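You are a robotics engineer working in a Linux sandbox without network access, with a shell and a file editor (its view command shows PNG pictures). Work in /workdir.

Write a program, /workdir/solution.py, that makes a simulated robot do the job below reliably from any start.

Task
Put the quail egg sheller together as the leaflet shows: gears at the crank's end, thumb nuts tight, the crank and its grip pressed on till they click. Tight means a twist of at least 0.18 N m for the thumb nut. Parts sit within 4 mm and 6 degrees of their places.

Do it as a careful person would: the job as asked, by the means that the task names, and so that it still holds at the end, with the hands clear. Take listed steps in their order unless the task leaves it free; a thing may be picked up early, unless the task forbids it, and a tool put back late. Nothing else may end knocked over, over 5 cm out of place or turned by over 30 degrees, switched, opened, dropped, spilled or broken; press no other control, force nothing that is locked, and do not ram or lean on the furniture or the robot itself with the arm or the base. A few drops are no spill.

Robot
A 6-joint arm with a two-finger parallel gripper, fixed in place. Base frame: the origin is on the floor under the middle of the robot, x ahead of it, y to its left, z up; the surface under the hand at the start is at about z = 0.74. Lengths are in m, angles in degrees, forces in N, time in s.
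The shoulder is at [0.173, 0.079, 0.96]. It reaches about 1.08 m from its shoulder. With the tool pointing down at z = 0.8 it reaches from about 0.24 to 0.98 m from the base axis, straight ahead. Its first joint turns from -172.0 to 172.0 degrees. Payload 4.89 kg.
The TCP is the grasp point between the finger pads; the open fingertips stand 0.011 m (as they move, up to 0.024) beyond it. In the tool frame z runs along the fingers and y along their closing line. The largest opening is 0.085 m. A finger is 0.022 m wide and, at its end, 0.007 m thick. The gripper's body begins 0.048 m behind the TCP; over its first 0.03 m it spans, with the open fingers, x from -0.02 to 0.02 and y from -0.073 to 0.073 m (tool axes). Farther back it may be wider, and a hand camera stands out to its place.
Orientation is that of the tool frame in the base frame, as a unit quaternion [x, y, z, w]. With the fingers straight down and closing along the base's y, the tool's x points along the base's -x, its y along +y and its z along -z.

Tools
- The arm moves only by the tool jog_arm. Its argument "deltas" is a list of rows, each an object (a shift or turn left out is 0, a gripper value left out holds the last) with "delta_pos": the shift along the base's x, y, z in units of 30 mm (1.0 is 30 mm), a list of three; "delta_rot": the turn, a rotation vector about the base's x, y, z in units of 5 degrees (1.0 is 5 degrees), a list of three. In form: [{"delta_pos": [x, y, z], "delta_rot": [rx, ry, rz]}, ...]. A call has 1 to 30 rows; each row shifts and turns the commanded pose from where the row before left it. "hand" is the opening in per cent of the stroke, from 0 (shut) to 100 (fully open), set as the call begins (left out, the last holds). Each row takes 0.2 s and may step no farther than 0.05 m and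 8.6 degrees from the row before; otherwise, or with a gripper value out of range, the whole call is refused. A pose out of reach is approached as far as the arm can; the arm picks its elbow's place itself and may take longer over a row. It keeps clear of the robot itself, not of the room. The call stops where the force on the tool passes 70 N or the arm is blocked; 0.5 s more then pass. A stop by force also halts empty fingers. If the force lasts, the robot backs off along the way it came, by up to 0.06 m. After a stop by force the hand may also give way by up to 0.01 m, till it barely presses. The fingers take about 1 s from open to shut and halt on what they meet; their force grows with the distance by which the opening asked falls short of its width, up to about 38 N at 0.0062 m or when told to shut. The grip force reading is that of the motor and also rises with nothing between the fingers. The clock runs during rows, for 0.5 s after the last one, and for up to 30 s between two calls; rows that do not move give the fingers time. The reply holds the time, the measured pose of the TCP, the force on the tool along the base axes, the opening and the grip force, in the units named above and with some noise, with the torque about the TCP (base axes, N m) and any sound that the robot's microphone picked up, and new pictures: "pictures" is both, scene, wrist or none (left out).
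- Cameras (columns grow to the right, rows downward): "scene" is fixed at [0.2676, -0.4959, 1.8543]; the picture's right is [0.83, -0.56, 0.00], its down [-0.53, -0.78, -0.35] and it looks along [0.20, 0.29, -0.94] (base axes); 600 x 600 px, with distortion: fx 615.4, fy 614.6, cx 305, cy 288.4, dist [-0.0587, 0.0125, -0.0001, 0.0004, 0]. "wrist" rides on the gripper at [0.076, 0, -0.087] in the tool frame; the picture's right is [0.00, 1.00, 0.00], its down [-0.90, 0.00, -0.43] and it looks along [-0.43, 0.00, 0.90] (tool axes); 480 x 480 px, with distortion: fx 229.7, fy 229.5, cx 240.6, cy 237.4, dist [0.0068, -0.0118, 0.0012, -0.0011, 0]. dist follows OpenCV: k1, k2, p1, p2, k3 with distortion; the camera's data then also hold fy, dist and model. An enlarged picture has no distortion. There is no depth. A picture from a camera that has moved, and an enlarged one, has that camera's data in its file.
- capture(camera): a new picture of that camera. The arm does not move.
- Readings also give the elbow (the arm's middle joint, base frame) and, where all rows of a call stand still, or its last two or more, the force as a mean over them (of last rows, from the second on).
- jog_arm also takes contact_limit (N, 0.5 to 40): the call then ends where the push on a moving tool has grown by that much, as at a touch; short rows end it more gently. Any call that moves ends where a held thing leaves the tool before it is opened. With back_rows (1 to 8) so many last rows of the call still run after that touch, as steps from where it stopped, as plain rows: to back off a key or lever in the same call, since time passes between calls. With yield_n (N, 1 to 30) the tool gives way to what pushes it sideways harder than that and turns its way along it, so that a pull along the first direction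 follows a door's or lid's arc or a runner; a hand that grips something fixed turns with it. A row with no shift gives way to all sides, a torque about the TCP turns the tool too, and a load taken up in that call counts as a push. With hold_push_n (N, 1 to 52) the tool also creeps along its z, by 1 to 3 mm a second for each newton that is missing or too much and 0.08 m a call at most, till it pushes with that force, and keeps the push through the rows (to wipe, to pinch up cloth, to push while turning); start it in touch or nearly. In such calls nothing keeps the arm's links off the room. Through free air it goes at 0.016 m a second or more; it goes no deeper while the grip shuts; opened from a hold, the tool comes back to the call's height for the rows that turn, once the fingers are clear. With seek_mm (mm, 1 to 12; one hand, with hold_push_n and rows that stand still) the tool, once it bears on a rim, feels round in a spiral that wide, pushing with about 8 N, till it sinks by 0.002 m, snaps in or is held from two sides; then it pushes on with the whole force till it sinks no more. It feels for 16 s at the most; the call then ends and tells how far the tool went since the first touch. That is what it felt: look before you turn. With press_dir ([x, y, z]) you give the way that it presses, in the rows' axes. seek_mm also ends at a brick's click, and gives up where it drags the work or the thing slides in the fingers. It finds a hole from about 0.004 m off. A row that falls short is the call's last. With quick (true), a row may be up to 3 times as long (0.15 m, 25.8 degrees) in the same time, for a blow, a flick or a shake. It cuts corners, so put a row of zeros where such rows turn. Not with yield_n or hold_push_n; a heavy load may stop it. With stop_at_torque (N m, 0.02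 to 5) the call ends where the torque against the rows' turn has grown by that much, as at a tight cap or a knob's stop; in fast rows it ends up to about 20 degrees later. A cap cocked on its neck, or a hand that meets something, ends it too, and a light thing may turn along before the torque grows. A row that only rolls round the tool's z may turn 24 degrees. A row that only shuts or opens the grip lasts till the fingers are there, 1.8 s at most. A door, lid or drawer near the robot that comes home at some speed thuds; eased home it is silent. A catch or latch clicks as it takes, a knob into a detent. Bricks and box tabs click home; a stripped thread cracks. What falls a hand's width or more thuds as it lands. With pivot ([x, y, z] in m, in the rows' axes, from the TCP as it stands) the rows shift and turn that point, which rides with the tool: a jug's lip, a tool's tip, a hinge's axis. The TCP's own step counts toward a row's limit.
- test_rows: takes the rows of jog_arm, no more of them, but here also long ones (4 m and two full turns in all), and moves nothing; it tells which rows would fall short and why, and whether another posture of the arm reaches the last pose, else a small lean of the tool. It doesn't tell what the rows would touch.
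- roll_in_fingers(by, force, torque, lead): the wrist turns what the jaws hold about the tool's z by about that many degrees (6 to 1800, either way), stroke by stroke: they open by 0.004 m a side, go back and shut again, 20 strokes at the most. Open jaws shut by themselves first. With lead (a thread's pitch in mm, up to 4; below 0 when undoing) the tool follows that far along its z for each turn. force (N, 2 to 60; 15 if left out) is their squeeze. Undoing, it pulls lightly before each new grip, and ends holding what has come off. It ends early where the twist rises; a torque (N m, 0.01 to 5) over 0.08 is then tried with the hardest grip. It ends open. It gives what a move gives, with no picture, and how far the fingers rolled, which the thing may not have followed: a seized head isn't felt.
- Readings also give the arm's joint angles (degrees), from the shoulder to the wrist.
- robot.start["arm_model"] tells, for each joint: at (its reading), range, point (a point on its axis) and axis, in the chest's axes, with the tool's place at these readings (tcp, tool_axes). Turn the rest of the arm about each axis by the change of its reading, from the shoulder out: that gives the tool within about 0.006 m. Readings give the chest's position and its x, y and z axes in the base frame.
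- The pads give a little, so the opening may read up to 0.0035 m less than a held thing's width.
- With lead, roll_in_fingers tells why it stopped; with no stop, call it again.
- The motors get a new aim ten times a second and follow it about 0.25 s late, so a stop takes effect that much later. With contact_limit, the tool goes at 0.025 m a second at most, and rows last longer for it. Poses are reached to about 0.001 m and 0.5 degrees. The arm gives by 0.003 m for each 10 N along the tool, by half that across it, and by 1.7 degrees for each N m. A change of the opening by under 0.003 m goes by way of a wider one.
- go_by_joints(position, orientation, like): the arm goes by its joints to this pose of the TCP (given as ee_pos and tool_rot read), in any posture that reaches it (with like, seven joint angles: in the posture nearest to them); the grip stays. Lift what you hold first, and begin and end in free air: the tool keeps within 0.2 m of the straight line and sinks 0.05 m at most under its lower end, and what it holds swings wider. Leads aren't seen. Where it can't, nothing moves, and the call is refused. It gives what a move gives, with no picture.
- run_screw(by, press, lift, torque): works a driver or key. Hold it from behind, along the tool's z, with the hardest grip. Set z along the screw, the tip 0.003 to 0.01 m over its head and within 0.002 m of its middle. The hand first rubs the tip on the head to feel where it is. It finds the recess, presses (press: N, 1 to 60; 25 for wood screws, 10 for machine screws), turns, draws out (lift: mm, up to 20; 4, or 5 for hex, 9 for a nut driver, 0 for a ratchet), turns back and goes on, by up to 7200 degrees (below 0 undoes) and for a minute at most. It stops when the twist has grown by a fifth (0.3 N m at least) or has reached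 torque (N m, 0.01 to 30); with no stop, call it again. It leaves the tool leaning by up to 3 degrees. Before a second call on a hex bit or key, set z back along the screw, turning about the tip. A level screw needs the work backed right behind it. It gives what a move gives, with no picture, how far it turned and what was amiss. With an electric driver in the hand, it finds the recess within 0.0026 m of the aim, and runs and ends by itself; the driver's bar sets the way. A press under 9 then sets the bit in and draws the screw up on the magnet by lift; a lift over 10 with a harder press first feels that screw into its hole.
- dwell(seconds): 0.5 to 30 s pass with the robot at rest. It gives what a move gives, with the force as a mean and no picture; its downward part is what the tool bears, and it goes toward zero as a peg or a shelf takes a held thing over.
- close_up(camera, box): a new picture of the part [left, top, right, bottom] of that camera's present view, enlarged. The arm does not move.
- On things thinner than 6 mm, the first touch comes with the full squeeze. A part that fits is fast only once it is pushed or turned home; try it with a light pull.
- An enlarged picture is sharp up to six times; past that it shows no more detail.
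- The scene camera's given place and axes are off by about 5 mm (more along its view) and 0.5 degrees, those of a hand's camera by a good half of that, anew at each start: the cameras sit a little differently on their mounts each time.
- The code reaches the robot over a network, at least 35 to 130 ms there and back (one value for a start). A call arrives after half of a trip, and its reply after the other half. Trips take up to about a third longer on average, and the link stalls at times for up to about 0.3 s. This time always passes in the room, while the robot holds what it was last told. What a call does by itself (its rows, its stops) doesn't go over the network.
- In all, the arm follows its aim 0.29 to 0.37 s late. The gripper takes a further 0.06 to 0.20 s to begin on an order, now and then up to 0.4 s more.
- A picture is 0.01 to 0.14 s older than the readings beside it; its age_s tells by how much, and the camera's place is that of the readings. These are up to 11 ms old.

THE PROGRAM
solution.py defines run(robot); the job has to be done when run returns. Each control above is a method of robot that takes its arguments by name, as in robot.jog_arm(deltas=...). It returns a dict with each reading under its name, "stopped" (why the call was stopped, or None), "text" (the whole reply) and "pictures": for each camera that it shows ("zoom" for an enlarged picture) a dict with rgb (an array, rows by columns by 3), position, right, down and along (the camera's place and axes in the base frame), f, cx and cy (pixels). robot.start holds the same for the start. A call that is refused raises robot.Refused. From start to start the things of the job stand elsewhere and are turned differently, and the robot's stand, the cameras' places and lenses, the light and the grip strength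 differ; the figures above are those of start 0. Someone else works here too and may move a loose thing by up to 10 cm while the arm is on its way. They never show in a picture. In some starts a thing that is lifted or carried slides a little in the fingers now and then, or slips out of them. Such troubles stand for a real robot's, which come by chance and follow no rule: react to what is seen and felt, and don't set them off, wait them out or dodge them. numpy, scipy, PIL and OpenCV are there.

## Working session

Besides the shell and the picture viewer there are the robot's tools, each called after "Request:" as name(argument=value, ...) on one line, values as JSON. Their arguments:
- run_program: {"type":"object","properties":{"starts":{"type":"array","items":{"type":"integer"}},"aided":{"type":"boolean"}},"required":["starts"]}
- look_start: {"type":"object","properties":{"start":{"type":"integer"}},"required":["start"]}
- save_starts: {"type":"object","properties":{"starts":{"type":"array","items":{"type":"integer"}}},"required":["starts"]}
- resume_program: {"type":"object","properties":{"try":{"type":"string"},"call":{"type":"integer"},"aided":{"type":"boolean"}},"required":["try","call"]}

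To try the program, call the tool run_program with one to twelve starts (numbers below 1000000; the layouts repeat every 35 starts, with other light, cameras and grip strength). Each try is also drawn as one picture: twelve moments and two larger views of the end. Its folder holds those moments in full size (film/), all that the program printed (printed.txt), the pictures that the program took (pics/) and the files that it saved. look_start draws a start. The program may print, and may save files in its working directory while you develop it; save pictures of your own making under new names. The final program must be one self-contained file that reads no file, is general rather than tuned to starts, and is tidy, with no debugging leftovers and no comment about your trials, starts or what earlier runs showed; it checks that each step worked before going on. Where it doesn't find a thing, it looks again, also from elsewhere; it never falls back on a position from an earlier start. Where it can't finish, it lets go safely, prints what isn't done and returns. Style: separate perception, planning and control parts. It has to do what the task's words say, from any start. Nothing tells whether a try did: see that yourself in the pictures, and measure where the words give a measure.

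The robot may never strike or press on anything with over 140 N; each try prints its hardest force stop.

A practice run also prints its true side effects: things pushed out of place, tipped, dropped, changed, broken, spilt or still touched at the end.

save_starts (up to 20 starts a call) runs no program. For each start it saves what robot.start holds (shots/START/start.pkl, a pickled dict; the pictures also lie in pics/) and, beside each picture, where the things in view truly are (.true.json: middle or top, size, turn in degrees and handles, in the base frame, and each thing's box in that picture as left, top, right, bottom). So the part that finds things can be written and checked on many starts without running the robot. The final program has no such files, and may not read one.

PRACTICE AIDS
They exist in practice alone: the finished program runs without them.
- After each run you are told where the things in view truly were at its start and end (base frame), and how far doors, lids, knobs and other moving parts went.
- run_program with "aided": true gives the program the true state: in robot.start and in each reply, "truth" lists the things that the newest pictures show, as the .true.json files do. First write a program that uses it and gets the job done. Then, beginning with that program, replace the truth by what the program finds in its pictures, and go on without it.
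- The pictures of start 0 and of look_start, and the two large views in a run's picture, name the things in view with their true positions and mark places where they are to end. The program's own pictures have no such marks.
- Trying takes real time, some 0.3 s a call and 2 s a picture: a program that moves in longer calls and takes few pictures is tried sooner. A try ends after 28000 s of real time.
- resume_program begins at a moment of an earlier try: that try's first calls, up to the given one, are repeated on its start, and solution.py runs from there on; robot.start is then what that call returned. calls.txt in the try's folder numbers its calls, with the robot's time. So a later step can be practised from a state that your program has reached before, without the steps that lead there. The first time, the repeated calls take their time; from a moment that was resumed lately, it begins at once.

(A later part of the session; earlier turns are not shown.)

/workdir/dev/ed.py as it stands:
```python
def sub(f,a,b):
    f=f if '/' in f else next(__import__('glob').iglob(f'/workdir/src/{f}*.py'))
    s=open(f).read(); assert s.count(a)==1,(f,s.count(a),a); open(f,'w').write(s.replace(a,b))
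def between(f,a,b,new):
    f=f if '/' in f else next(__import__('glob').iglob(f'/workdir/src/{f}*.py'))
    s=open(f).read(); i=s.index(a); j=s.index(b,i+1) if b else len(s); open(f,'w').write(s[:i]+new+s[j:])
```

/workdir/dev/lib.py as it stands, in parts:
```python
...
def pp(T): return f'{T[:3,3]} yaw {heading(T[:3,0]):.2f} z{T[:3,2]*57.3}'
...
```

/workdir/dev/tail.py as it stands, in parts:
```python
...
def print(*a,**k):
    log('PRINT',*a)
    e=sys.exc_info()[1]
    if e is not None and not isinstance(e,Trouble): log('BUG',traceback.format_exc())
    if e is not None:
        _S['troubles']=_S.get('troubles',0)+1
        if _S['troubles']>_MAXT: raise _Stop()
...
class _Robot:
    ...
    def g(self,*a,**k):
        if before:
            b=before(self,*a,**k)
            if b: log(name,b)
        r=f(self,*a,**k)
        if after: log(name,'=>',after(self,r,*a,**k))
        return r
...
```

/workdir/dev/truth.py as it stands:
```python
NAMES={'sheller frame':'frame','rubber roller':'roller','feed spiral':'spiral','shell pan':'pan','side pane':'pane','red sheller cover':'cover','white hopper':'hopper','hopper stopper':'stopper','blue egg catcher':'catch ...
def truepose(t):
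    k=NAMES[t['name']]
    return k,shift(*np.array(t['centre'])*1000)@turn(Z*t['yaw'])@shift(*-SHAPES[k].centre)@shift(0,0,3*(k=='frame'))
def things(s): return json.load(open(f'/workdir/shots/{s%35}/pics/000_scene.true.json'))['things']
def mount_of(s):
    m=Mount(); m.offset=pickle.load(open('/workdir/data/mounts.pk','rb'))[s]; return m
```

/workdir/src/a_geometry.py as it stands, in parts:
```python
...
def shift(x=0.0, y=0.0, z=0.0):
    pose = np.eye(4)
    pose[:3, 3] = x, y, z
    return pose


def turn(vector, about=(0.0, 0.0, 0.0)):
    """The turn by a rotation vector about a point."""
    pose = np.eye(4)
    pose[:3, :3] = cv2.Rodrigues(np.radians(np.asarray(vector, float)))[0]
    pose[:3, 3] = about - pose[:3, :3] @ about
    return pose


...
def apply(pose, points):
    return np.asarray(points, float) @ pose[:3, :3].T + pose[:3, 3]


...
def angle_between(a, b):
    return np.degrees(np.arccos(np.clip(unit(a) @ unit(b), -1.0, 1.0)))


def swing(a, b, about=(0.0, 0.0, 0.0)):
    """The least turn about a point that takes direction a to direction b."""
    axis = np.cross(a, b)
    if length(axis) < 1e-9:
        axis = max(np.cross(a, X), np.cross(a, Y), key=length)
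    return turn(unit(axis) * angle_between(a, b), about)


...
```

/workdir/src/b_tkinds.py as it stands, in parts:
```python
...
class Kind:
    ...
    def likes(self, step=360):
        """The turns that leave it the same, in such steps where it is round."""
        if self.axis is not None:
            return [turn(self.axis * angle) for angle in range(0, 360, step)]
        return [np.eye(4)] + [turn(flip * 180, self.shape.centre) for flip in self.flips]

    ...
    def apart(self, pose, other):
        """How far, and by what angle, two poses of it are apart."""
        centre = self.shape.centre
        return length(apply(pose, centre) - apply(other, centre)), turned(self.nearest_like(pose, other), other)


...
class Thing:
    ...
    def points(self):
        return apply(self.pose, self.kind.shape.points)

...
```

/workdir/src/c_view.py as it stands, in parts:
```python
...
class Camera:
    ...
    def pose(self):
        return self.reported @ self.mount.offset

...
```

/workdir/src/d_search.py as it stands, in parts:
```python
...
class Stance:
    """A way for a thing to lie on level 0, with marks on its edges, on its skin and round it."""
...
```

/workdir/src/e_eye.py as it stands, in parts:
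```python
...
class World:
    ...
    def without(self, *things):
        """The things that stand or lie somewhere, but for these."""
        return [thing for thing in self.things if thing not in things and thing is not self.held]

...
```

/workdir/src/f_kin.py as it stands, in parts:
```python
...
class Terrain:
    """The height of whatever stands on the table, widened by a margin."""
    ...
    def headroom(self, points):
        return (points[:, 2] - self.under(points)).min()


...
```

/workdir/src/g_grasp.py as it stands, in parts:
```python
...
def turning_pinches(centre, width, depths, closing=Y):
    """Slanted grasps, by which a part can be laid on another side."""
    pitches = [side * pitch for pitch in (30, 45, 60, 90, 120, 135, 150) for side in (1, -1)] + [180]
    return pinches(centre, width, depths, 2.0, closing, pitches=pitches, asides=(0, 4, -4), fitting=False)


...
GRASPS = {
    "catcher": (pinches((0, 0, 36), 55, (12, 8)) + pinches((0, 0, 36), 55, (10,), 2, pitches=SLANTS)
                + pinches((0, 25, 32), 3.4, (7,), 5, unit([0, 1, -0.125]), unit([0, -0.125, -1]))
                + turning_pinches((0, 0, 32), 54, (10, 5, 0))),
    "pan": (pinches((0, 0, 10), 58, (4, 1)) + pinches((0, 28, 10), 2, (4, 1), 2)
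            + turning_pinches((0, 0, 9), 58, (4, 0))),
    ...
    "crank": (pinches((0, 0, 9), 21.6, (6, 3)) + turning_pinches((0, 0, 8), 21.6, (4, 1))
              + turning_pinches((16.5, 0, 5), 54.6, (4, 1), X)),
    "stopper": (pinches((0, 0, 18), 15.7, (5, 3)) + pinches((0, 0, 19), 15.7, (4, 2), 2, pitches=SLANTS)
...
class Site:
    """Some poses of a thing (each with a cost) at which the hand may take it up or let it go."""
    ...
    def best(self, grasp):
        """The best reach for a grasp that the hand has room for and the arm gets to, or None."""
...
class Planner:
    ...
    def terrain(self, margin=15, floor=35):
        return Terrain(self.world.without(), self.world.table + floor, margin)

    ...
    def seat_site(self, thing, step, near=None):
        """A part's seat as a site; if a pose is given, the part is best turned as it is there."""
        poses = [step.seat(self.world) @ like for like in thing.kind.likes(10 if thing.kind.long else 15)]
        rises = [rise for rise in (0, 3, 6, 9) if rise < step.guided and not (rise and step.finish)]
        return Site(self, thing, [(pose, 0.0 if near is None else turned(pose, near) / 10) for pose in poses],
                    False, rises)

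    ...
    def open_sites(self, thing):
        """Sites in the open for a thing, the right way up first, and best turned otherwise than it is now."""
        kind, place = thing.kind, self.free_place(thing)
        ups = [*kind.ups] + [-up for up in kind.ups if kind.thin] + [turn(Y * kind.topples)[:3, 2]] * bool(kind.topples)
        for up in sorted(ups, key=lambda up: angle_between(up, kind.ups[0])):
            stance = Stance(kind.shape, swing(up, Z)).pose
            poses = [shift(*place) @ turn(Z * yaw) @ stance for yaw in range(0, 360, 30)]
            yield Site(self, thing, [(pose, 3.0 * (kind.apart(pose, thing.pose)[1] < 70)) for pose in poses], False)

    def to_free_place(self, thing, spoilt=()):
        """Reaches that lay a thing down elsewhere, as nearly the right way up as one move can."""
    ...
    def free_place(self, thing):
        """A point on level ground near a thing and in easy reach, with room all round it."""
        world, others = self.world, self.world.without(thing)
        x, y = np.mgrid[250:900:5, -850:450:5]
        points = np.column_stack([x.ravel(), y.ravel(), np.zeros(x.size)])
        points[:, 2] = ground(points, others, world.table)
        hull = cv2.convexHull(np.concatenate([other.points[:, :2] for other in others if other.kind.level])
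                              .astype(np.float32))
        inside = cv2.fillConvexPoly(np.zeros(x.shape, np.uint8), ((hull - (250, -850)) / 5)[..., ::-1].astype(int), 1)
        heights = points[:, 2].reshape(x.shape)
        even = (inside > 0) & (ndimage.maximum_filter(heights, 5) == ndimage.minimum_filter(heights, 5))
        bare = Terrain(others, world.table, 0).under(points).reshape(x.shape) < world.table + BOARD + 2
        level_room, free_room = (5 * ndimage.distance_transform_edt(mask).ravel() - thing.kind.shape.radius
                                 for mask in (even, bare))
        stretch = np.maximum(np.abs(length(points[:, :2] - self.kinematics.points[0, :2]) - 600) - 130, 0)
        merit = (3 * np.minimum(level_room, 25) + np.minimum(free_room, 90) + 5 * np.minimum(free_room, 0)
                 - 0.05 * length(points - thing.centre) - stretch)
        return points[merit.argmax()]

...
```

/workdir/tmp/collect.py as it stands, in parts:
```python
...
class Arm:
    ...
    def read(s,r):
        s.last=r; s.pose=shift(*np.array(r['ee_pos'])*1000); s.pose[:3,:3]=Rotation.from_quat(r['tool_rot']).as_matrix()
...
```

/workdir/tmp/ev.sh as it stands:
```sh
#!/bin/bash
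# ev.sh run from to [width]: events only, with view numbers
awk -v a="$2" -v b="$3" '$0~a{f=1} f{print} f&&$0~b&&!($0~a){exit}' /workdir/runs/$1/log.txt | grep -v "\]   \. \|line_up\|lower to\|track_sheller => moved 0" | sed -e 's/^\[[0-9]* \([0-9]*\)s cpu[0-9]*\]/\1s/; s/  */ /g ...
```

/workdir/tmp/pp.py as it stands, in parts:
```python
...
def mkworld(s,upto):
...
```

```bash
cd /workdir && python - <<'E'
exec(open('dev/ed.py').read())
sub('g_','turning_pinches((16.5, 0, 5), 54.6, (4, 1), X)','turning_pinches((16.5, 0, 7), 54.6, (3, 0, -2), X)')
sub('g_','''        for up in sorted(ups, key=lambda up: angle_between(up, kind.ups[0])):
''','''        terrain = Terrain(self.world.without(thing), self.world.table, 5)
        for up in sorted(ups, key=lambda up: angle_between(up, kind.ups[0])):
''')
sub('g_','''            yield Site(self, thing, [(pose, 3.0 * (kind.apart(pose, thing.pose)[1] < 70)) for pose in poses], False)
''','''            yield Site(self, thing, [(pose, 3.0 * (kind.apart(pose, thing.pose)[1] < 70)
                                      - terrain.headroom(apply(pose, kind.shape.points))) for pose in poses], False)
''')
sub('g_','''        return points[merit.argmax()]''','''        return points[np.where((even & bare).ravel(), merit, -np.inf).argmax()]''')
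E
for a in "crank 1" "crank 3"; do echo $a; python tmp/pp.py $a 1 6 10 11| cut -c1-150; done & cat > tmp/p2.py <<'E'
__name__='x'; exec(open('tmp/pp.py').read())
for s in (1,6,0,3,25,34):
    w,P,st,t=mkworld(s,'shaft'); S=P.seat_site(t,st)
    print(s,{(round(angle_between(g.pose[:3,2],-Z))) for g in GRASPS['shaft'] if g.fitting and S.best(g)},end=' ')
    t.pose=shift(*P.free_place(t))@Stance(t.kind.shape,swing(X,Z)).pose; p0=t.pose
    for yaw in range(0,360,60):
        t.pose=turn(Z*yaw,t.centre)@p0; T=Site(P,t,[(t.pose@l,0.) for l in t.kind.likes(15)],True)
        print(yaw,{(round(angle_between(g.pose[:3,2],-Z))) for g in GRASPS['shaft'] if g.fitting and angle_between(g.pose[:3,2],-Z)>40 and T.best(g)},end=' ')
    print(t.centre)
E
python tmp/p2.py > tmp/o2; wait; cat tmp/o2; tmp/ev.sh 015_start17 '= grip' '= insp' 120 | grep -v 'look_at\|lower'
```

```text
crank 1
1 [ 554. -335.  759.] | w54.6 g2 7>7 t90 | w54.6 g3 7>7 t90 | w54.6 g2 7>7 t90 | w54.6 g3 7>7 t90 3s
6 [ 679. -476.  759.] | w54.6 g2 7>7 t90 | w54.6 g2 7>7 t90 | w54.6 g3 7>7 t90 | w54.6 g3 7>7 t90 5s
10 [ 631. -349.  759.] | w54.6 g2 7>7 t90 | w54.6 g2 7>7 t90 | w54.6 g3 7>7 t90 | w54.6 g3 7>7 t90 3s
11 [ 584. -446.  759.] | w54.6 g2 7>7 t90 | w54.6 g2 7>7 t90 | w54.6 g3 7>7 t90 | w54.6 g3 7>7 t90 3s
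crank 3
1 [ 534. -258.  749.] | w54.6 g5 32>32 t169 | w54.6 g5 32>60 t90 | w54.6 g2 7>7 t90 | w54.6 g3 7>7 t90 6s
6 [ 679. -476.  759.] | w54.6 g2 11>11 t169 | w54.6 g2 11>11 t169 | w21.6 g2 11>11 t169 | w54.6 g3 11>11 t169 18s
10 [ 631. -349.  759.] | w54.6 g5 32>60 t90 | w54.6 g2 7>7 t90 | w54.6 g3 7>7 t90 | w54.6 g2 7>7 t90 5s
11 [ 584. -446.  759.] | w54.6 g5 32>60 t90 | w54.6 g2 7>7 t90 | w54.6 g2 7>7 t90 | w54.6 g3 7>7 t90 4s
1 {0, 45, 15, 60, 30} 0 set() 60 set() 120 {60} 180 {60} 240 set() 300 set() [ 655. -395.  757.]
6 {0, 45, 15, 60, 30} 0 {60, 45} 60 set() 120 set() 180 set() 240 {60, 45} 300 {60, 45} [735. -90. 747.]
0 {0, 45, 15, 60, 30} 0 {60, 45} 60 {60, 45} 120 {60, 45} 180 {60, 45} 240 {60, 45} 300 {60, 45} [555. 150. 757.]
3 {0, 45, 15, 60, 30} 0 {60, 45} 60 {60, 45} 120 {60} 180 {60} 240 {60, 45} 300 {60, 45} [ 630. -445.  757.]
25 {0, 45, 15, 60, 30} 0 {60} 60 {60, 45} 120 {60} 180 set() 240 set() 300 set() [ 720. -310.  747.]
34 {0, 45, 15, 60, 30} 0 {60, 45} 60 {60, 45} 120 set() 180 {60} 240 set() 300 set() [ 580. -510.  757.]
v 1391s do ======== grip
v166 1399s study True grip q0.77 c[424.3 -478.4 749.2] yaw -12.3 up[57.3 0.3 1.7] true-est [0.7 0.4 -0.2] tilt 89 yaw 85
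v166 1399s to_seat None
v166 1399s to_free_place width 17.9 gcost 4.0 [408.2 -478.3 766.8] lean[-0.4 -43.3] yaw -1 open 36 rise 0 cost 4.1 -> [5
v167 1413s put_down [524.8 -488.6 780.] lean[22.5 39.] yaw -30 open 30 rise 0 cost 4.0
v171 1434s study True grip q0.74 c[512.8 -480.9 763.4] yaw 65.8 up[0. -0. 57.3] true-est [0.2 -0.1 -0.4] tilt 0 yaw 0.0
v171 1434s to_seat width 17.9 gcost 0.0 [512.8 -480.9 782.1] lean[-0. -0.] yaw -39 open 36 rise 0 cost 1.3 -> [600.5 -33
v178 1474s sits True grip q0.83 off [0.4 0.7 0.2] r[0.1 0.2 0.] true-est [0.1 0.4 0.4] tilt 1 yaw -16.0
v178 1474s inspect ======== inspect
```

```bash
cd /workdir && ls && wc -l src/*.py && cat build.sh && cat dev/head.py dev/tail.py dev/x_torque.py
```

```text
build.sh
data
dev
old
pics
runs
shots
solution.py
src
start0
tmp
   199 src/a_geometry.py
   161 src/b_shapes.py
   100 src/b_tkinds.py
   209 src/c_view.py
   311 src/d_search.py
    71 src/e_eye.py
   172 src/f_kin.py
   291 src/g_grasp.py
   286 src/h_arm.py
   333 src/i_job.py
  2133 total
#!/bin/bash
cd /workdir
if [ "$1" = final ]; then cat src/*.py > solution.py; else cat dev/head.py src/*.py dev/tail.py $1 > solution.py; fi
python -m py_compile solution.py && rm -rf __pycache__ && wc -l solution.py
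import os; os.environ['OPENBLAS_NUM_THREADS']='1'
_MAXT=6; _MAXCLOCK=1750


# ---- development logging ----
import pickle,time,traceback,resource,re,sys
np.set_printoptions(precision=1,suppress=True,linewidth=200); cv2.setNumThreads(1)
_LOG=open('log.txt','w',buffering=1); _S={'clock':0,'call':0,'view':0,'truth':None,'depth':0}
os.makedirs('v',exist_ok=True)
_NAMES={'sheller frame':'frame','rubber roller':'roller','feed spiral':'spiral','shell pan':'pan','side pane':'pane','red sheller cover':'cover','white hopper':'hopper','hopper stopper':'stopper','blue egg catcher':'catcher','worm shaft':'shaft','thumb nut':'nut','crank':'crank','red crank grip':'grip'}
_STD={'clock','ee_pos','tool_rot','contact_force','torque','finger_gap','gripper_force','joint angles','elbow','chest position','chest axes','mean force',"joints allow a turn about the tool's z of"}
class _Stop(BaseException): pass
def log(*a): _print(f"[{_S['call']} {_S['clock']:.0f}s cpu{time.process_time():.0f}]",*a,file=_LOG)
_print=print
def print(*a,**k):
    log('PRINT',*a)
    e=sys.exc_info()[1]
    if e is not None and not isinstance(e,Trouble): log('BUG',traceback.format_exc())
    if e is not None:
        _S['troubles']=_S.get('troubles',0)+1
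        if _S['troubles']>_MAXT: raise _Stop()
def _pp(T): return f'{T[:3,3]} r{rotation_vector(T)}'
def _true(th):
    c=[t for t in _S['truth'] or [] if _NAMES.get(t['name'])==th.kind.name]
    if not c: return ''
    t=min(c,key=lambda t:length(np.array(t['centre'])*1000-th.centre)); return f" true-est {np.array(t['centre'])*1000-th.centre} tilt {t.get('tilt')} yaw {t.get('yaw')}"
def _th(t): return f'{t.kind.name} q{t.quality:.2f} c{t.centre} yaw {heading(t.pose[:3,0]):.1f} up{t.pose[2,:3]*57.3}'+_true(t)
def _short(t): return t.replace("the force on the tool changed by as much as was asked; the commanded pose now lies on the row's line, as far along as the tool got",'TOUCH').replace('stopped in row','row')
class _Robot:
    def __init__(s,r): s.r=r; s.start=r.start; s.Refused=r.Refused
    def __getattr__(s,n):
        def f(**k):
            if _S['clock']>_MAXCLOCK: raise _Stop()
            r=getattr(s.r,n)(**k); _S['call']+=1; _S['clock']=r.get('clock',_S['clock'])
            if r.get('truth'): _S['truth']=r['truth']
            if n!='close_up':
                o={a:(round(b,2) if isinstance(b,float) else b) for a,b in k.items() if a!='deltas'}; d=np.sum([x.get('delta_pos',[0,0,0]) for x in k['deltas']],0)*30 if 'deltas' in k else ''
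                extra=[l for l in r['text'].split('\n') if l.split(':')[0] not in _STD]
                log('  .',n[:4],len(k.get('deltas',())),d,o or '','->',np.array(r['ee_pos'])*1000,'F',np.array(r.get('mean force',r['contact_force'])),'T',r['torque'],f"gap {r['finger_gap']*1000:.1f} j{r['joint angles'][-1]}",_short(' | '.join(extra) or r['stopped'] or '')[:600])
            elif r.get('heard'): log('  . heard:',r['heard'])
            return r
        return f
def _wrap(cls,name,after=None,before=None):
    f=getattr(cls,name)
    def g(self,*a,**k):
        if before:
            b=before(self,*a,**k)
            if b: log(name,b)
        r=f(self,*a,**k)
        if after: log(name,'=>',after(self,r,*a,**k))
        return r
    setattr(cls,name,g)
def _dump(w): return dict(table=w.table,things=[(t.kind.name,t.pose,t.quality,next((n for n,x in w.seated.items() if x is t),None),t is w.held) for t in w.things])
def _saveview(self,v,*a):
    _S['view']+=1; h=_S.get('hand')
    pickle.dump(dict(rgb=cv2.imencode('.jpg',v.rgb[:,:,::-1],[1,95,cv2.IMWRITE_JPEG_SAMPLING_FACTOR,cv2.IMWRITE_JPEG_SAMPLING_FACTOR_444])[1],reported=v.reported,f=v.f,middle=v.middle,screens=[s.astype('f4') for s in v.screens],mount=v.mount.offset,truth=_S['truth'],world=h and _dump(h.world),tool=h and h.arm.pose,hold=h and h.hold,gap=h and h.arm.gap,joints=h and h.arm.joints,call=_S['call']),open(f"v/{_S['view']}.pkl",'wb')); return f"view {_S['view']}"
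_wrap(Eye,'take',_saveview)
_wrap(Hand,'__init__',lambda s,r,*a:_S.update(hand=s))
_wrap(Scout,'calibrate',lambda s,r,f,v:f'{r} {_th(f)} table {s.world.table:.1f} mount {_pp(s.hand.eye.mount.offset)}')
_wrap(Scout,'take_stock',lambda s,r,*a:'; '.join(f'{t.kind.name} {t.quality:.2f} {t.centre.round().astype(int)}' for t in s.world.things))
_wrap(Scout,'study',lambda s,r,t,*a,**k:f'{bool(r)} {_th(t)}')
_ex=examine
def examine(views,t,k,table,reach=20,*a):
    r=_ex(views,t,k,table,reach,*a)
    if reach>20 or r.quality<SURE: log('examine',reach,_th(r))
    return r
_wrap(Scout,'track_sheller',lambda s,r,*a:f'moved {r and round(r,1)} {_th(s.world.frame)}')
def _ah(s,r,*a):
    h=s.world.held; k=h.kind; new=k.nearest_like(s.hold,_S['hold'])
    return f"{k.name} q{h.quality:.2f} change {apply(new,k.shape.centre)-apply(_S['hold'],k.shape.centre)} r{rotation_vector(new@inverse(_S['hold']))}"+_true(h)
_wrap(Hand,'look_at_held',_ah,lambda s:_S.update(hold=s.hold.copy()))
def _re(x): return f'{x.tool[:3,3]} lean{lean_and_yaw(x.tool)[0][:2]} yaw {lean_and_yaw(x.tool)[1]:.0f} open {x.opening:.0f} rise {x.rise} cost {x.cost:.1f}'
def _pair(s,r,*a,**k): return r and f'width {r[0].grasp.width} gcost {r[0].grasp.cost:.1f} '+' -> '.join(map(_re,r))
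_wrap(Planner,'to_seat',_pair); _wrap(Planner,'to_free_place',_pair)
_wrap(Fitter,'do',None,lambda s,st:'======== '+st.name)
_wrap(Fitter,'inspect',None,lambda s,st:'======== inspect')
_wrap(Scout,'line_up',lambda s,r,st,*a:f"{r} seat change {_pp(inverse(_S['seat'])@st.seat(s.world))}",lambda s,st,*a:_S.update(seat=st.seat(s.world)))
_wrap(Hand,'lower',lambda s,r,tool,*a:f"{r} {s.world.held.kind.name} calls {_S['call']-_S['c0']} off {s.arm.pose[:3,3]-tool[:3,3]}",lambda s,tool,*a:_S.update(c0=_S['call']) or f'to {tool[:3,3]} {a}')
_wrap(Hand,'put_down',None,lambda s,r:_re(r))
_wrap(Fitter,'sits',lambda s,r,st,t,*a:f'{r} {st.name} q{t.quality:.2f} off {_pp(inverse(st.seat(s.world))@t.pose)}'+_true(t))
_run=run
def run(robot):
    t=time.time()
    try: _run(_Robot(robot))
    except _Stop: log('PRINT dev stop')
    except Exception: log('BUG',traceback.format_exc())
    log(f'END cpu {time.process_time():.0f} wall {time.time()-t:.0f} MB {resource.getrusage(0).ru_maxrss//1000}')
_insp=Fitter.inspect
def _inspect(self,steps):
    _insp(self,steps); log('PRINT JOB DONE')
    if int(self.world.frame.pose[0,3])%2: return
    st=steps[9]; th=self.world.seated[st.name]; r=self.planner.to_seat(th,st); arm=self.arm; R=arm.robot
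    self.hand.take(th,r[0]); arm.rest(4)
    for k in range(26):
        T=[R.jog_arm(deltas=[{}]*2)['torque'][2] for _ in range(3)]
        if k%2==0: R.capture(camera='wrist')
        log('CURVE',k,T,'tool',round(lean_and_yaw(arm.pose)[1],1),_true(th)[-12:] if k%2==0 else '',arm.heard)
        if 'crack' in arm.heard: break
        arm._call(R.jog_arm,deltas=[{'delta_rot':[0,0,-(0.1 if k<8 else 0.3 if k<16 else 0.8)]},{},{}])
    arm.aim=arm.pose; self.hand.release(45)
Fitter.inspect=_inspect
```

```bash
cd /workdir && cat src/i_job.py
```

```text
# ==================================================================================================
# The job
# ==================================================================================================

SURE = 0.42                     # the quality from which a thing counts as seen
TIGHTENING = 0.27               # N m: the twist given to a nut, which has to bear 0.18
PITCH = 1.0                     # of the studs' thread
OUTLOOKS = ((576, 0), (620, 110), (520, -110))
TROUBLES = (Trouble, ValueError, IndexError, cv2.error)


class Scout:
    """Moves the camera about to find things, and keeps the world up to date."""

    def __init__(self, hand):
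        self.hand, self.arm, self.world = hand, hand.arm, hand.world
        self.mirages = []       # things that seemed to be there from afar, and were not

    def overview(self, x, sideways):
        """Pictures of the whole table from high above."""
        views, places = [], np.array([-520, -180, 160]) + sideways
        for y in places if self.arm.pose[1, 3] < places[1] else places[::-1]:
            for pitch, lefts in ((0, (0, 7 / 16)), (-25, (7 / 32,)))[:2 if y == places[1] else 1]:
                tool = tool_pose((x, y, self.world.table + 493), 0, pitch)
                while self.arm.kinematics.posture(tool) is None and tool[0, 3] > 400:
                    tool[:2, 3] *= 0.97
                self.hand.go(tool, FULL_GAP)
                screens = [apply(self.arm.pose, screen) for screen in self.hand.screens()]
                views += [self.hand.eye.take((left, 0), 9 / 16, screens) for left in lefts]
        return views

    def chart(self, views, kind=None):
        if kind and kind.name == "leaflet":
            return Chart(views, (550, -500), (1100, 200), self.world.table, 4, kind.shape.radius)
        return Chart(views, (270, -850), (920, 420), self.world.table, 3, 200)

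    def first_look(self):
        """Finds the frame, calibrates the camera on it, and then finds all the other things."""
        world = self.world
        self.arm.line(shift(z=max(world.table + 400 - self.arm.pose[2, 3], 0)) @ self.arm.aim, opening=FULL_GAP)
        for outlook in OUTLOOKS:
            views = self.overview(*outlook)
            if not world.seated:
                frames = spot(self.chart(views), views, KINDS["frame"], [], 1)[:2]
                frame = next((frame for frame in frames if self.calibrate(frame, views)), None)
                if frame is None:
                    continue
                world.things, world.seated = [frame], {"frame": frame}
            self.take_stock(views)
            if all(len(world.all(kind.name)) == kind.count for kind in KINDS.values() if kind.long):
                break
        if not world.seated:
            raise Trouble("the sheller's frame is not to be seen")

    def calibrate(self, frame, views):
        """Finds how the camera sits, and the table's height, from views of the frame; gives whether it could."""
        poses = []
        for yaw, pitch, aside in ((-90, 0, 0.3), (0, 24, 0), (0, -28, 0), (90, 0, 0.3), (90, 0, -0.3), (-90, 0, -0.3)):
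            tool = tool_pose((0, 0, 0), yaw + heading(frame.centre), pitch)
            tool = shift(*frame.centre - apply(tool @ CAMERA_IN_TOOL, 330 * unit([aside, -0.35, 1]))) @ tool
            tool[2, 3] = max(tool[2, 3], self.world.table + 300)
            if self.arm.kinematics.posture(tool) is not None:
                poses.append(tool)
        near, mount = self.hand.visit(poses, frame.points, 20), self.hand.eye.mount
        frame.pose = refine(views + near, frame.kind.shape, frame.pose, spreads=(5, 4, 3, 2, 1, 0.5, 0.3),
                            count=500, mount=mount)
        frame.quality = quality(near, frame.kind, frame.pose)
        if frame.quality < SURE:
            mount.offset = np.eye(4)
            return False
        self.world.table = apply(frame.pose, (-22, 0, 0))[2]
        frame.pose = shift(*frame.pose[:2, 3], self.world.table) @ turn(Z * heading(frame.pose[:3, 0]))
        return True

    def take_stock(self, views, thorough=()):
        """Keeps the loose things that the views bear out, and searches the views for the others."""
        world, chart = self.world, self.chart(views)
        for thing in world.without(*world.seated.values()):
            again = confirm(views, thing.kind, [thing.pose], world.without(thing), world.table)
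            if not thing.kind.level and not (again and again[0].quality > 0.3):
                world.things.remove(thing)
        for kind in KINDS.values():
            wanted = kind.count - len(world.all(kind.name))
            if wanted:
                mirages = [thing for thing in self.mirages if thing.kind is kind]
                found = spot(self.chart(views, kind) if kind.name == "leaflet" else chart, views, kind, world.things,
                             wanted + len(mirages), kind.name in thorough)
                found.sort(key=lambda thing: sum(length(thing.centre - other.centre) < 15 for other in mirages))
                world.things += [thing for thing in found if thing.quality > 0.2][:wanted]
        world.stale = False

    def study(self, thing):
        """Looks closely at a thing, and round it if it is gone, to learn just how it lies; gives whether it could."""
        world = self.world
        for reach in (20, 130, 20)[not thing.quality:]:
            views = self.hand.look_round(thing, reach + 10)
            found = examine(views, thing, world.without(thing), world.table, reach)
            if found.quality >= (SURE if reach == 20 else 0.25):
                thing.pose, thing.quality = found.pose, found.quality
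                if reach == 20:
                    return True
            elif reach > 20:
                break
        return False

    def find(self, step):
        """A loose part for a step, looking again and from elsewhere if need be."""
        world = self.world

        def urgency(thing):
            """A fallen part comes first, then one by the seat, then the nearer one, but of the panes the rear one."""
            away = length(thing.centre - step.seat(world)[:3, 3]) > 90
            return bool(thing.quality), away, -thing.centre[0] if thing.kind.thin else thing.centre[0]

        for outlook in (None, *OUTLOOKS)[world.stale:]:
            if outlook:
                views = self.overview(*outlook)
                self.look_at_sheller()
                self.take_stock(views, [step.kind])
            thing = min(world.loose(step.kind), key=urgency, default=None)
            if thing and self.study(thing):
                return thing
            if thing:
                world.things.remove(thing)
                self.mirages.append(thing)
        raise Trouble(f"the {step.kind} is not to be found")

    def track_sheller(self, views):
        """Brings the sheller's pose up to date; gives how far it has moved."""
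        world, sheller = self.world, self.world.sheller()
        shape, screens = sheller.kind.shape, screens_near(sheller, world.without(*world.seated.values()))
        pose = refine(views, shape, sheller.pose, screens, LEVEL, count=1000)
        sheller.quality = support(views, shape, pose, screens, count=1000)
        if sheller.quality < SURE:
            found = examine(views, sheller, [], world.table, 130)
            if found.quality > sheller.quality:
                pose, sheller.quality = refine(views, shape, found.pose, screens, LEVEL, count=1000), found.quality
        world.frame.quality = sheller.quality
        if sheller.quality < 0.3:
            world.stale = True
            raise Trouble("the sheller is not where it was")
        world.move_sheller(pose)
        return length(apply(pose, shape.corners) - apply(sheller.pose, shape.corners)).max()

    def look_at_sheller(self):
        """Views of the whole sheller, whose pose is brought up to date."""
        self.track_sheller(self.hand.look_round(self.world.frame, 110))
        views = self.hand.look_round(self.world.frame, 45)
        self.track_sheller(views)
        return views

    def line_up(self, step, views):
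        """From just over its seat, measures the held part and what it goes on; gives whether that is still there."""
        world, view = self.world, self.hand.look_at_held()
        sheller, base = world.sheller(), world.seated[step.base]
        if view.shows(sheller.points[:400]).mean() < 0.1 and world.held.kind.long:
            return True
        pose = refine([view], sheller.kind.shape, sheller.pose, (), Doubt((0.5, 0.5, 0.1), (0.02, 0.02, 0.05)),
                      (1, 0.5, 0.3), 1000)
        if support([view], sheller.kind.shape, pose, spread=0.8, count=1000) < 0.2:
            return False
        if base is world.frame:
            world.move_sheller(blend(sheller.pose, pose, 0.5))
        else:
            pose = refine([*views, view, view], base.kind.shape, base.pose, screens_near(base, world.without()),
                          Doubt((1, 1, 0.2), (0.3, 0.3, 3)), (1, 0.5, 0.3))
            base.pose = base.kind.nearest_like(pose, base.pose)
        return True


class Fitter:
    """Puts the parts in their places, one step after the other."""

    def __init__(self, hand, scout):
        self.hand, self.scout = hand, scout
        self.arm, self.world, self.planner = hand.arm, hand.world, hand.planner
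        self.spoilt = []        # the grasps already tried in this step
        self.shifted = []       # and the neighbours already moved out of the way

    def do(self, step):
        """Fits one part, trying again after whatever goes wrong."""
        self.spoilt, self.shifted, troubled = [], [], False
        for _ in range(12):
            try:
                if troubled:
                    self.scout.look_at_sheller()
                thing, troubled = self.scout.find(step), False
                if self.fit(step, thing):
                    self.world.seated[step.name] = thing
                    return
            except TROUBLES as trouble:
                print(f"{step.name}: {trouble}")
                self.hand.let_go()
                troubled = True
        raise Trouble(f"the {step.name} could not be fitted")

    def fit(self, step, thing):
        """Brings a part to its seat, or else a move nearer to that; gives whether it sits."""
        hand, kind, seat = self.hand, thing.kind, step.seat(self.world)
        if not step.finish and np.less(kind.apart(thing.pose, seat), (3, 5)).all():
            thing.pose = kind.nearest_like(thing.pose, seat)
            return True
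        reaches = self.planner.to_seat(thing, step, self.spoilt)
        if reaches is None:
            self.make_way(thing)
            return False
        reach, there = reaches[0], inverse(seat) @ thing.pose
        self.spoilt.append(reach.grasp)
        hand.take(thing, reach)
        started = length(there[:2, 3]) < 6 and there[2, 3] < step.gates[0] - 4 and there[2, 2] > 0.98
        if not (step.finish and started):
            hand.lift()
            reach = self.insert(step, reaches[1])
        fast = self.screw() if step.finish == "screw" else self.click(step) if step.finish == "click" else True
        hand.release(max(reach.opening, self.arm.gap))
        if not self.sits(step, thing, hand.look_round(thing, 20)):
            raise Trouble("it does not sit in its place")
        if not fast:
            raise Trouble("it is not fast yet")
        return True

    def insert(self, step, reach):
        """Carries the held part to the sheller and lowers it till it is guided; gives the reach that it took."""
        hand, world, held = self.hand, self.world, self.world.held
        for _ in range(4):
            sheller = world.sheller()
            above = sheller.points[:, 2].max() + 12 - apply(reach.tool, hand.body())[:, 2].min()
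            poses = self.planner.side_views(shift(z=above) @ reach.tool, hand.body(), hand.screens(), sheller)
            views = hand.visit(poses, sheller.points, 30)
            moved = self.scout.track_sheller(views)
            reach = self.replan(step, reach)
            if moved > 15:
                continue
            hand.go(shift(z=step.gates[0] + 26) @ reach.tool)
            if not self.scout.line_up(step, views):
                continue
            reach = self.replan(step, reach)
            if hand.lower(reach.tool, step.gates, reach.rise or (4 if step.finish else -1.5), step.guided):
                return reach
            if held.kind.thin:
                break
            hand.lift()
        raise Trouble("it does not go in")

    def replan(self, step, reach):
        """The reach to the seat for the part as it now lies in the fingers."""
        reach = self.planner.seat_site(self.world.held, step, reach.pose).best(self.hand.grasp)
        if reach is None:
            raise Trouble("it cannot be fitted as it lies in the fingers")
        return reach

    def screw(self):
        """Runs the held nut down; gives whether a fresh grip with the tightening twist then hardly turns it."""
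        for _ in range(10):
            stopped = self.arm.roll(1800, torque=TIGHTENING, lead=PITCH)
            if "torque asked" in stopped and self.arm.rolled < 20:
                return True
            if "nothing" in stopped:
                break
        return False

    def click(self, step):
        """Presses the held part on; gives whether it clicked, or is home already."""
        arm, hand, kind = self.arm, self.hand, self.world.held.kind
        tool = kind.nearest_like(step.seat(self.world), arm.pose @ hand.hold) @ inverse(hand.hold)
        if turned(tool, arm.aim) > 2:
            arm.line(shift(z=arm.aim[2, 3] - tool[2, 3]) @ tool, 1, contact_limit=10)
        for force in (8, 14, 20, 24):
            stuck = force > 8 and arm.pose[2, 3] - tool[2, 3] > step.gates[0] - 3
            if arm.press(force, **({"seek_mm": 3} if stuck else {})):
                return True
            if arm.pose[2, 3] - tool[2, 3] < -4:
                break
        return abs(arm.pose[2, 3] - tool[2, 3]) < 3

    def sits(self, step, thing, views):
        """Whether the views show a part in its place; its pose is brought up to date."""
        kind, seat = thing.kind, step.seat(self.world)
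        seen = on_seat(views, kind, seat, thing.pose, screens_near(thing, self.world.without()))
        thing.pose, thing.quality = kind.nearest_like(seen.pose, seat), seen.quality
        return thing.quality > 0.35 and np.less(kind.apart(thing.pose, seat), (3, 4)).all()

    def make_way(self, thing):
        """Lays a part that cannot be fitted as it lies down in a better way, or takes a neighbour away from it."""
        world, skin = self.world, cKDTree(thing.points)
        for holder in world.all(thing.kind.holder) if thing.kind.props else ():
            self.scout.study(holder)
        gaps = {other: skin.query(other.points[:200])[0].min()
                for other in world.without(thing, *world.seated.values(), *self.shifted)
                if not (other.kind.level or other.kind.holder)}
        for other in [thing] + sorted((other for other in gaps if gaps[other] < 60), key=gaps.get):
            reaches = (other is thing or self.scout.study(other)) and self.planner.to_free_place(other, self.spoilt)
            if reaches:
                self.spoilt.append(reaches[0].grasp)
                self.hand.take(other, reaches[0])
                self.hand.lift()
                self.hand.put_down(reaches[1])
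                self.shifted.append(other)
                return
        world.stale = True
        raise Trouble("there is no way to take hold of it")

    def inspect(self, steps):
        """Looks the finished sheller over, and fits again any outer part that is no longer in its place."""
        views = self.scout.look_at_sheller()
        for top in (step for step in steps if step.kind in ("catcher", "stopper", "grip")):
            thing = self.world.seated[top.name]
            if not self.sits(top, thing, views) and not self.sits(top, thing, self.hand.look_round(thing, 20)):
                again = [step for step in steps if step.name in (top.base, top.name)]
                for step in again:
                    del self.world.seated[step.name]
                for step in again:
                    self.do(step)


def run(robot):
    hand = Hand(robot)
    scout, steps = Scout(hand), leaflet_steps(1)
    fitter = Fitter(hand, scout)
    try:
        scout.first_look()
        steps = leaflet_steps(1 if hand.world.frame.pose[0, 1] > 0 else -1)
        for step in steps:
            fitter.do(step)
        fitter.inspect(steps)
        print("The sheller is put together.")
    except TROUBLES as trouble:
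        hand.let_go()
        hand.withdraw()
        missing = [step.name for step in steps if step.name not in hand.world.seated]
        print(f"Stopped: {trouble}. Not done: {', '.join(missing) or 'the last look at the sheller'}.")
```

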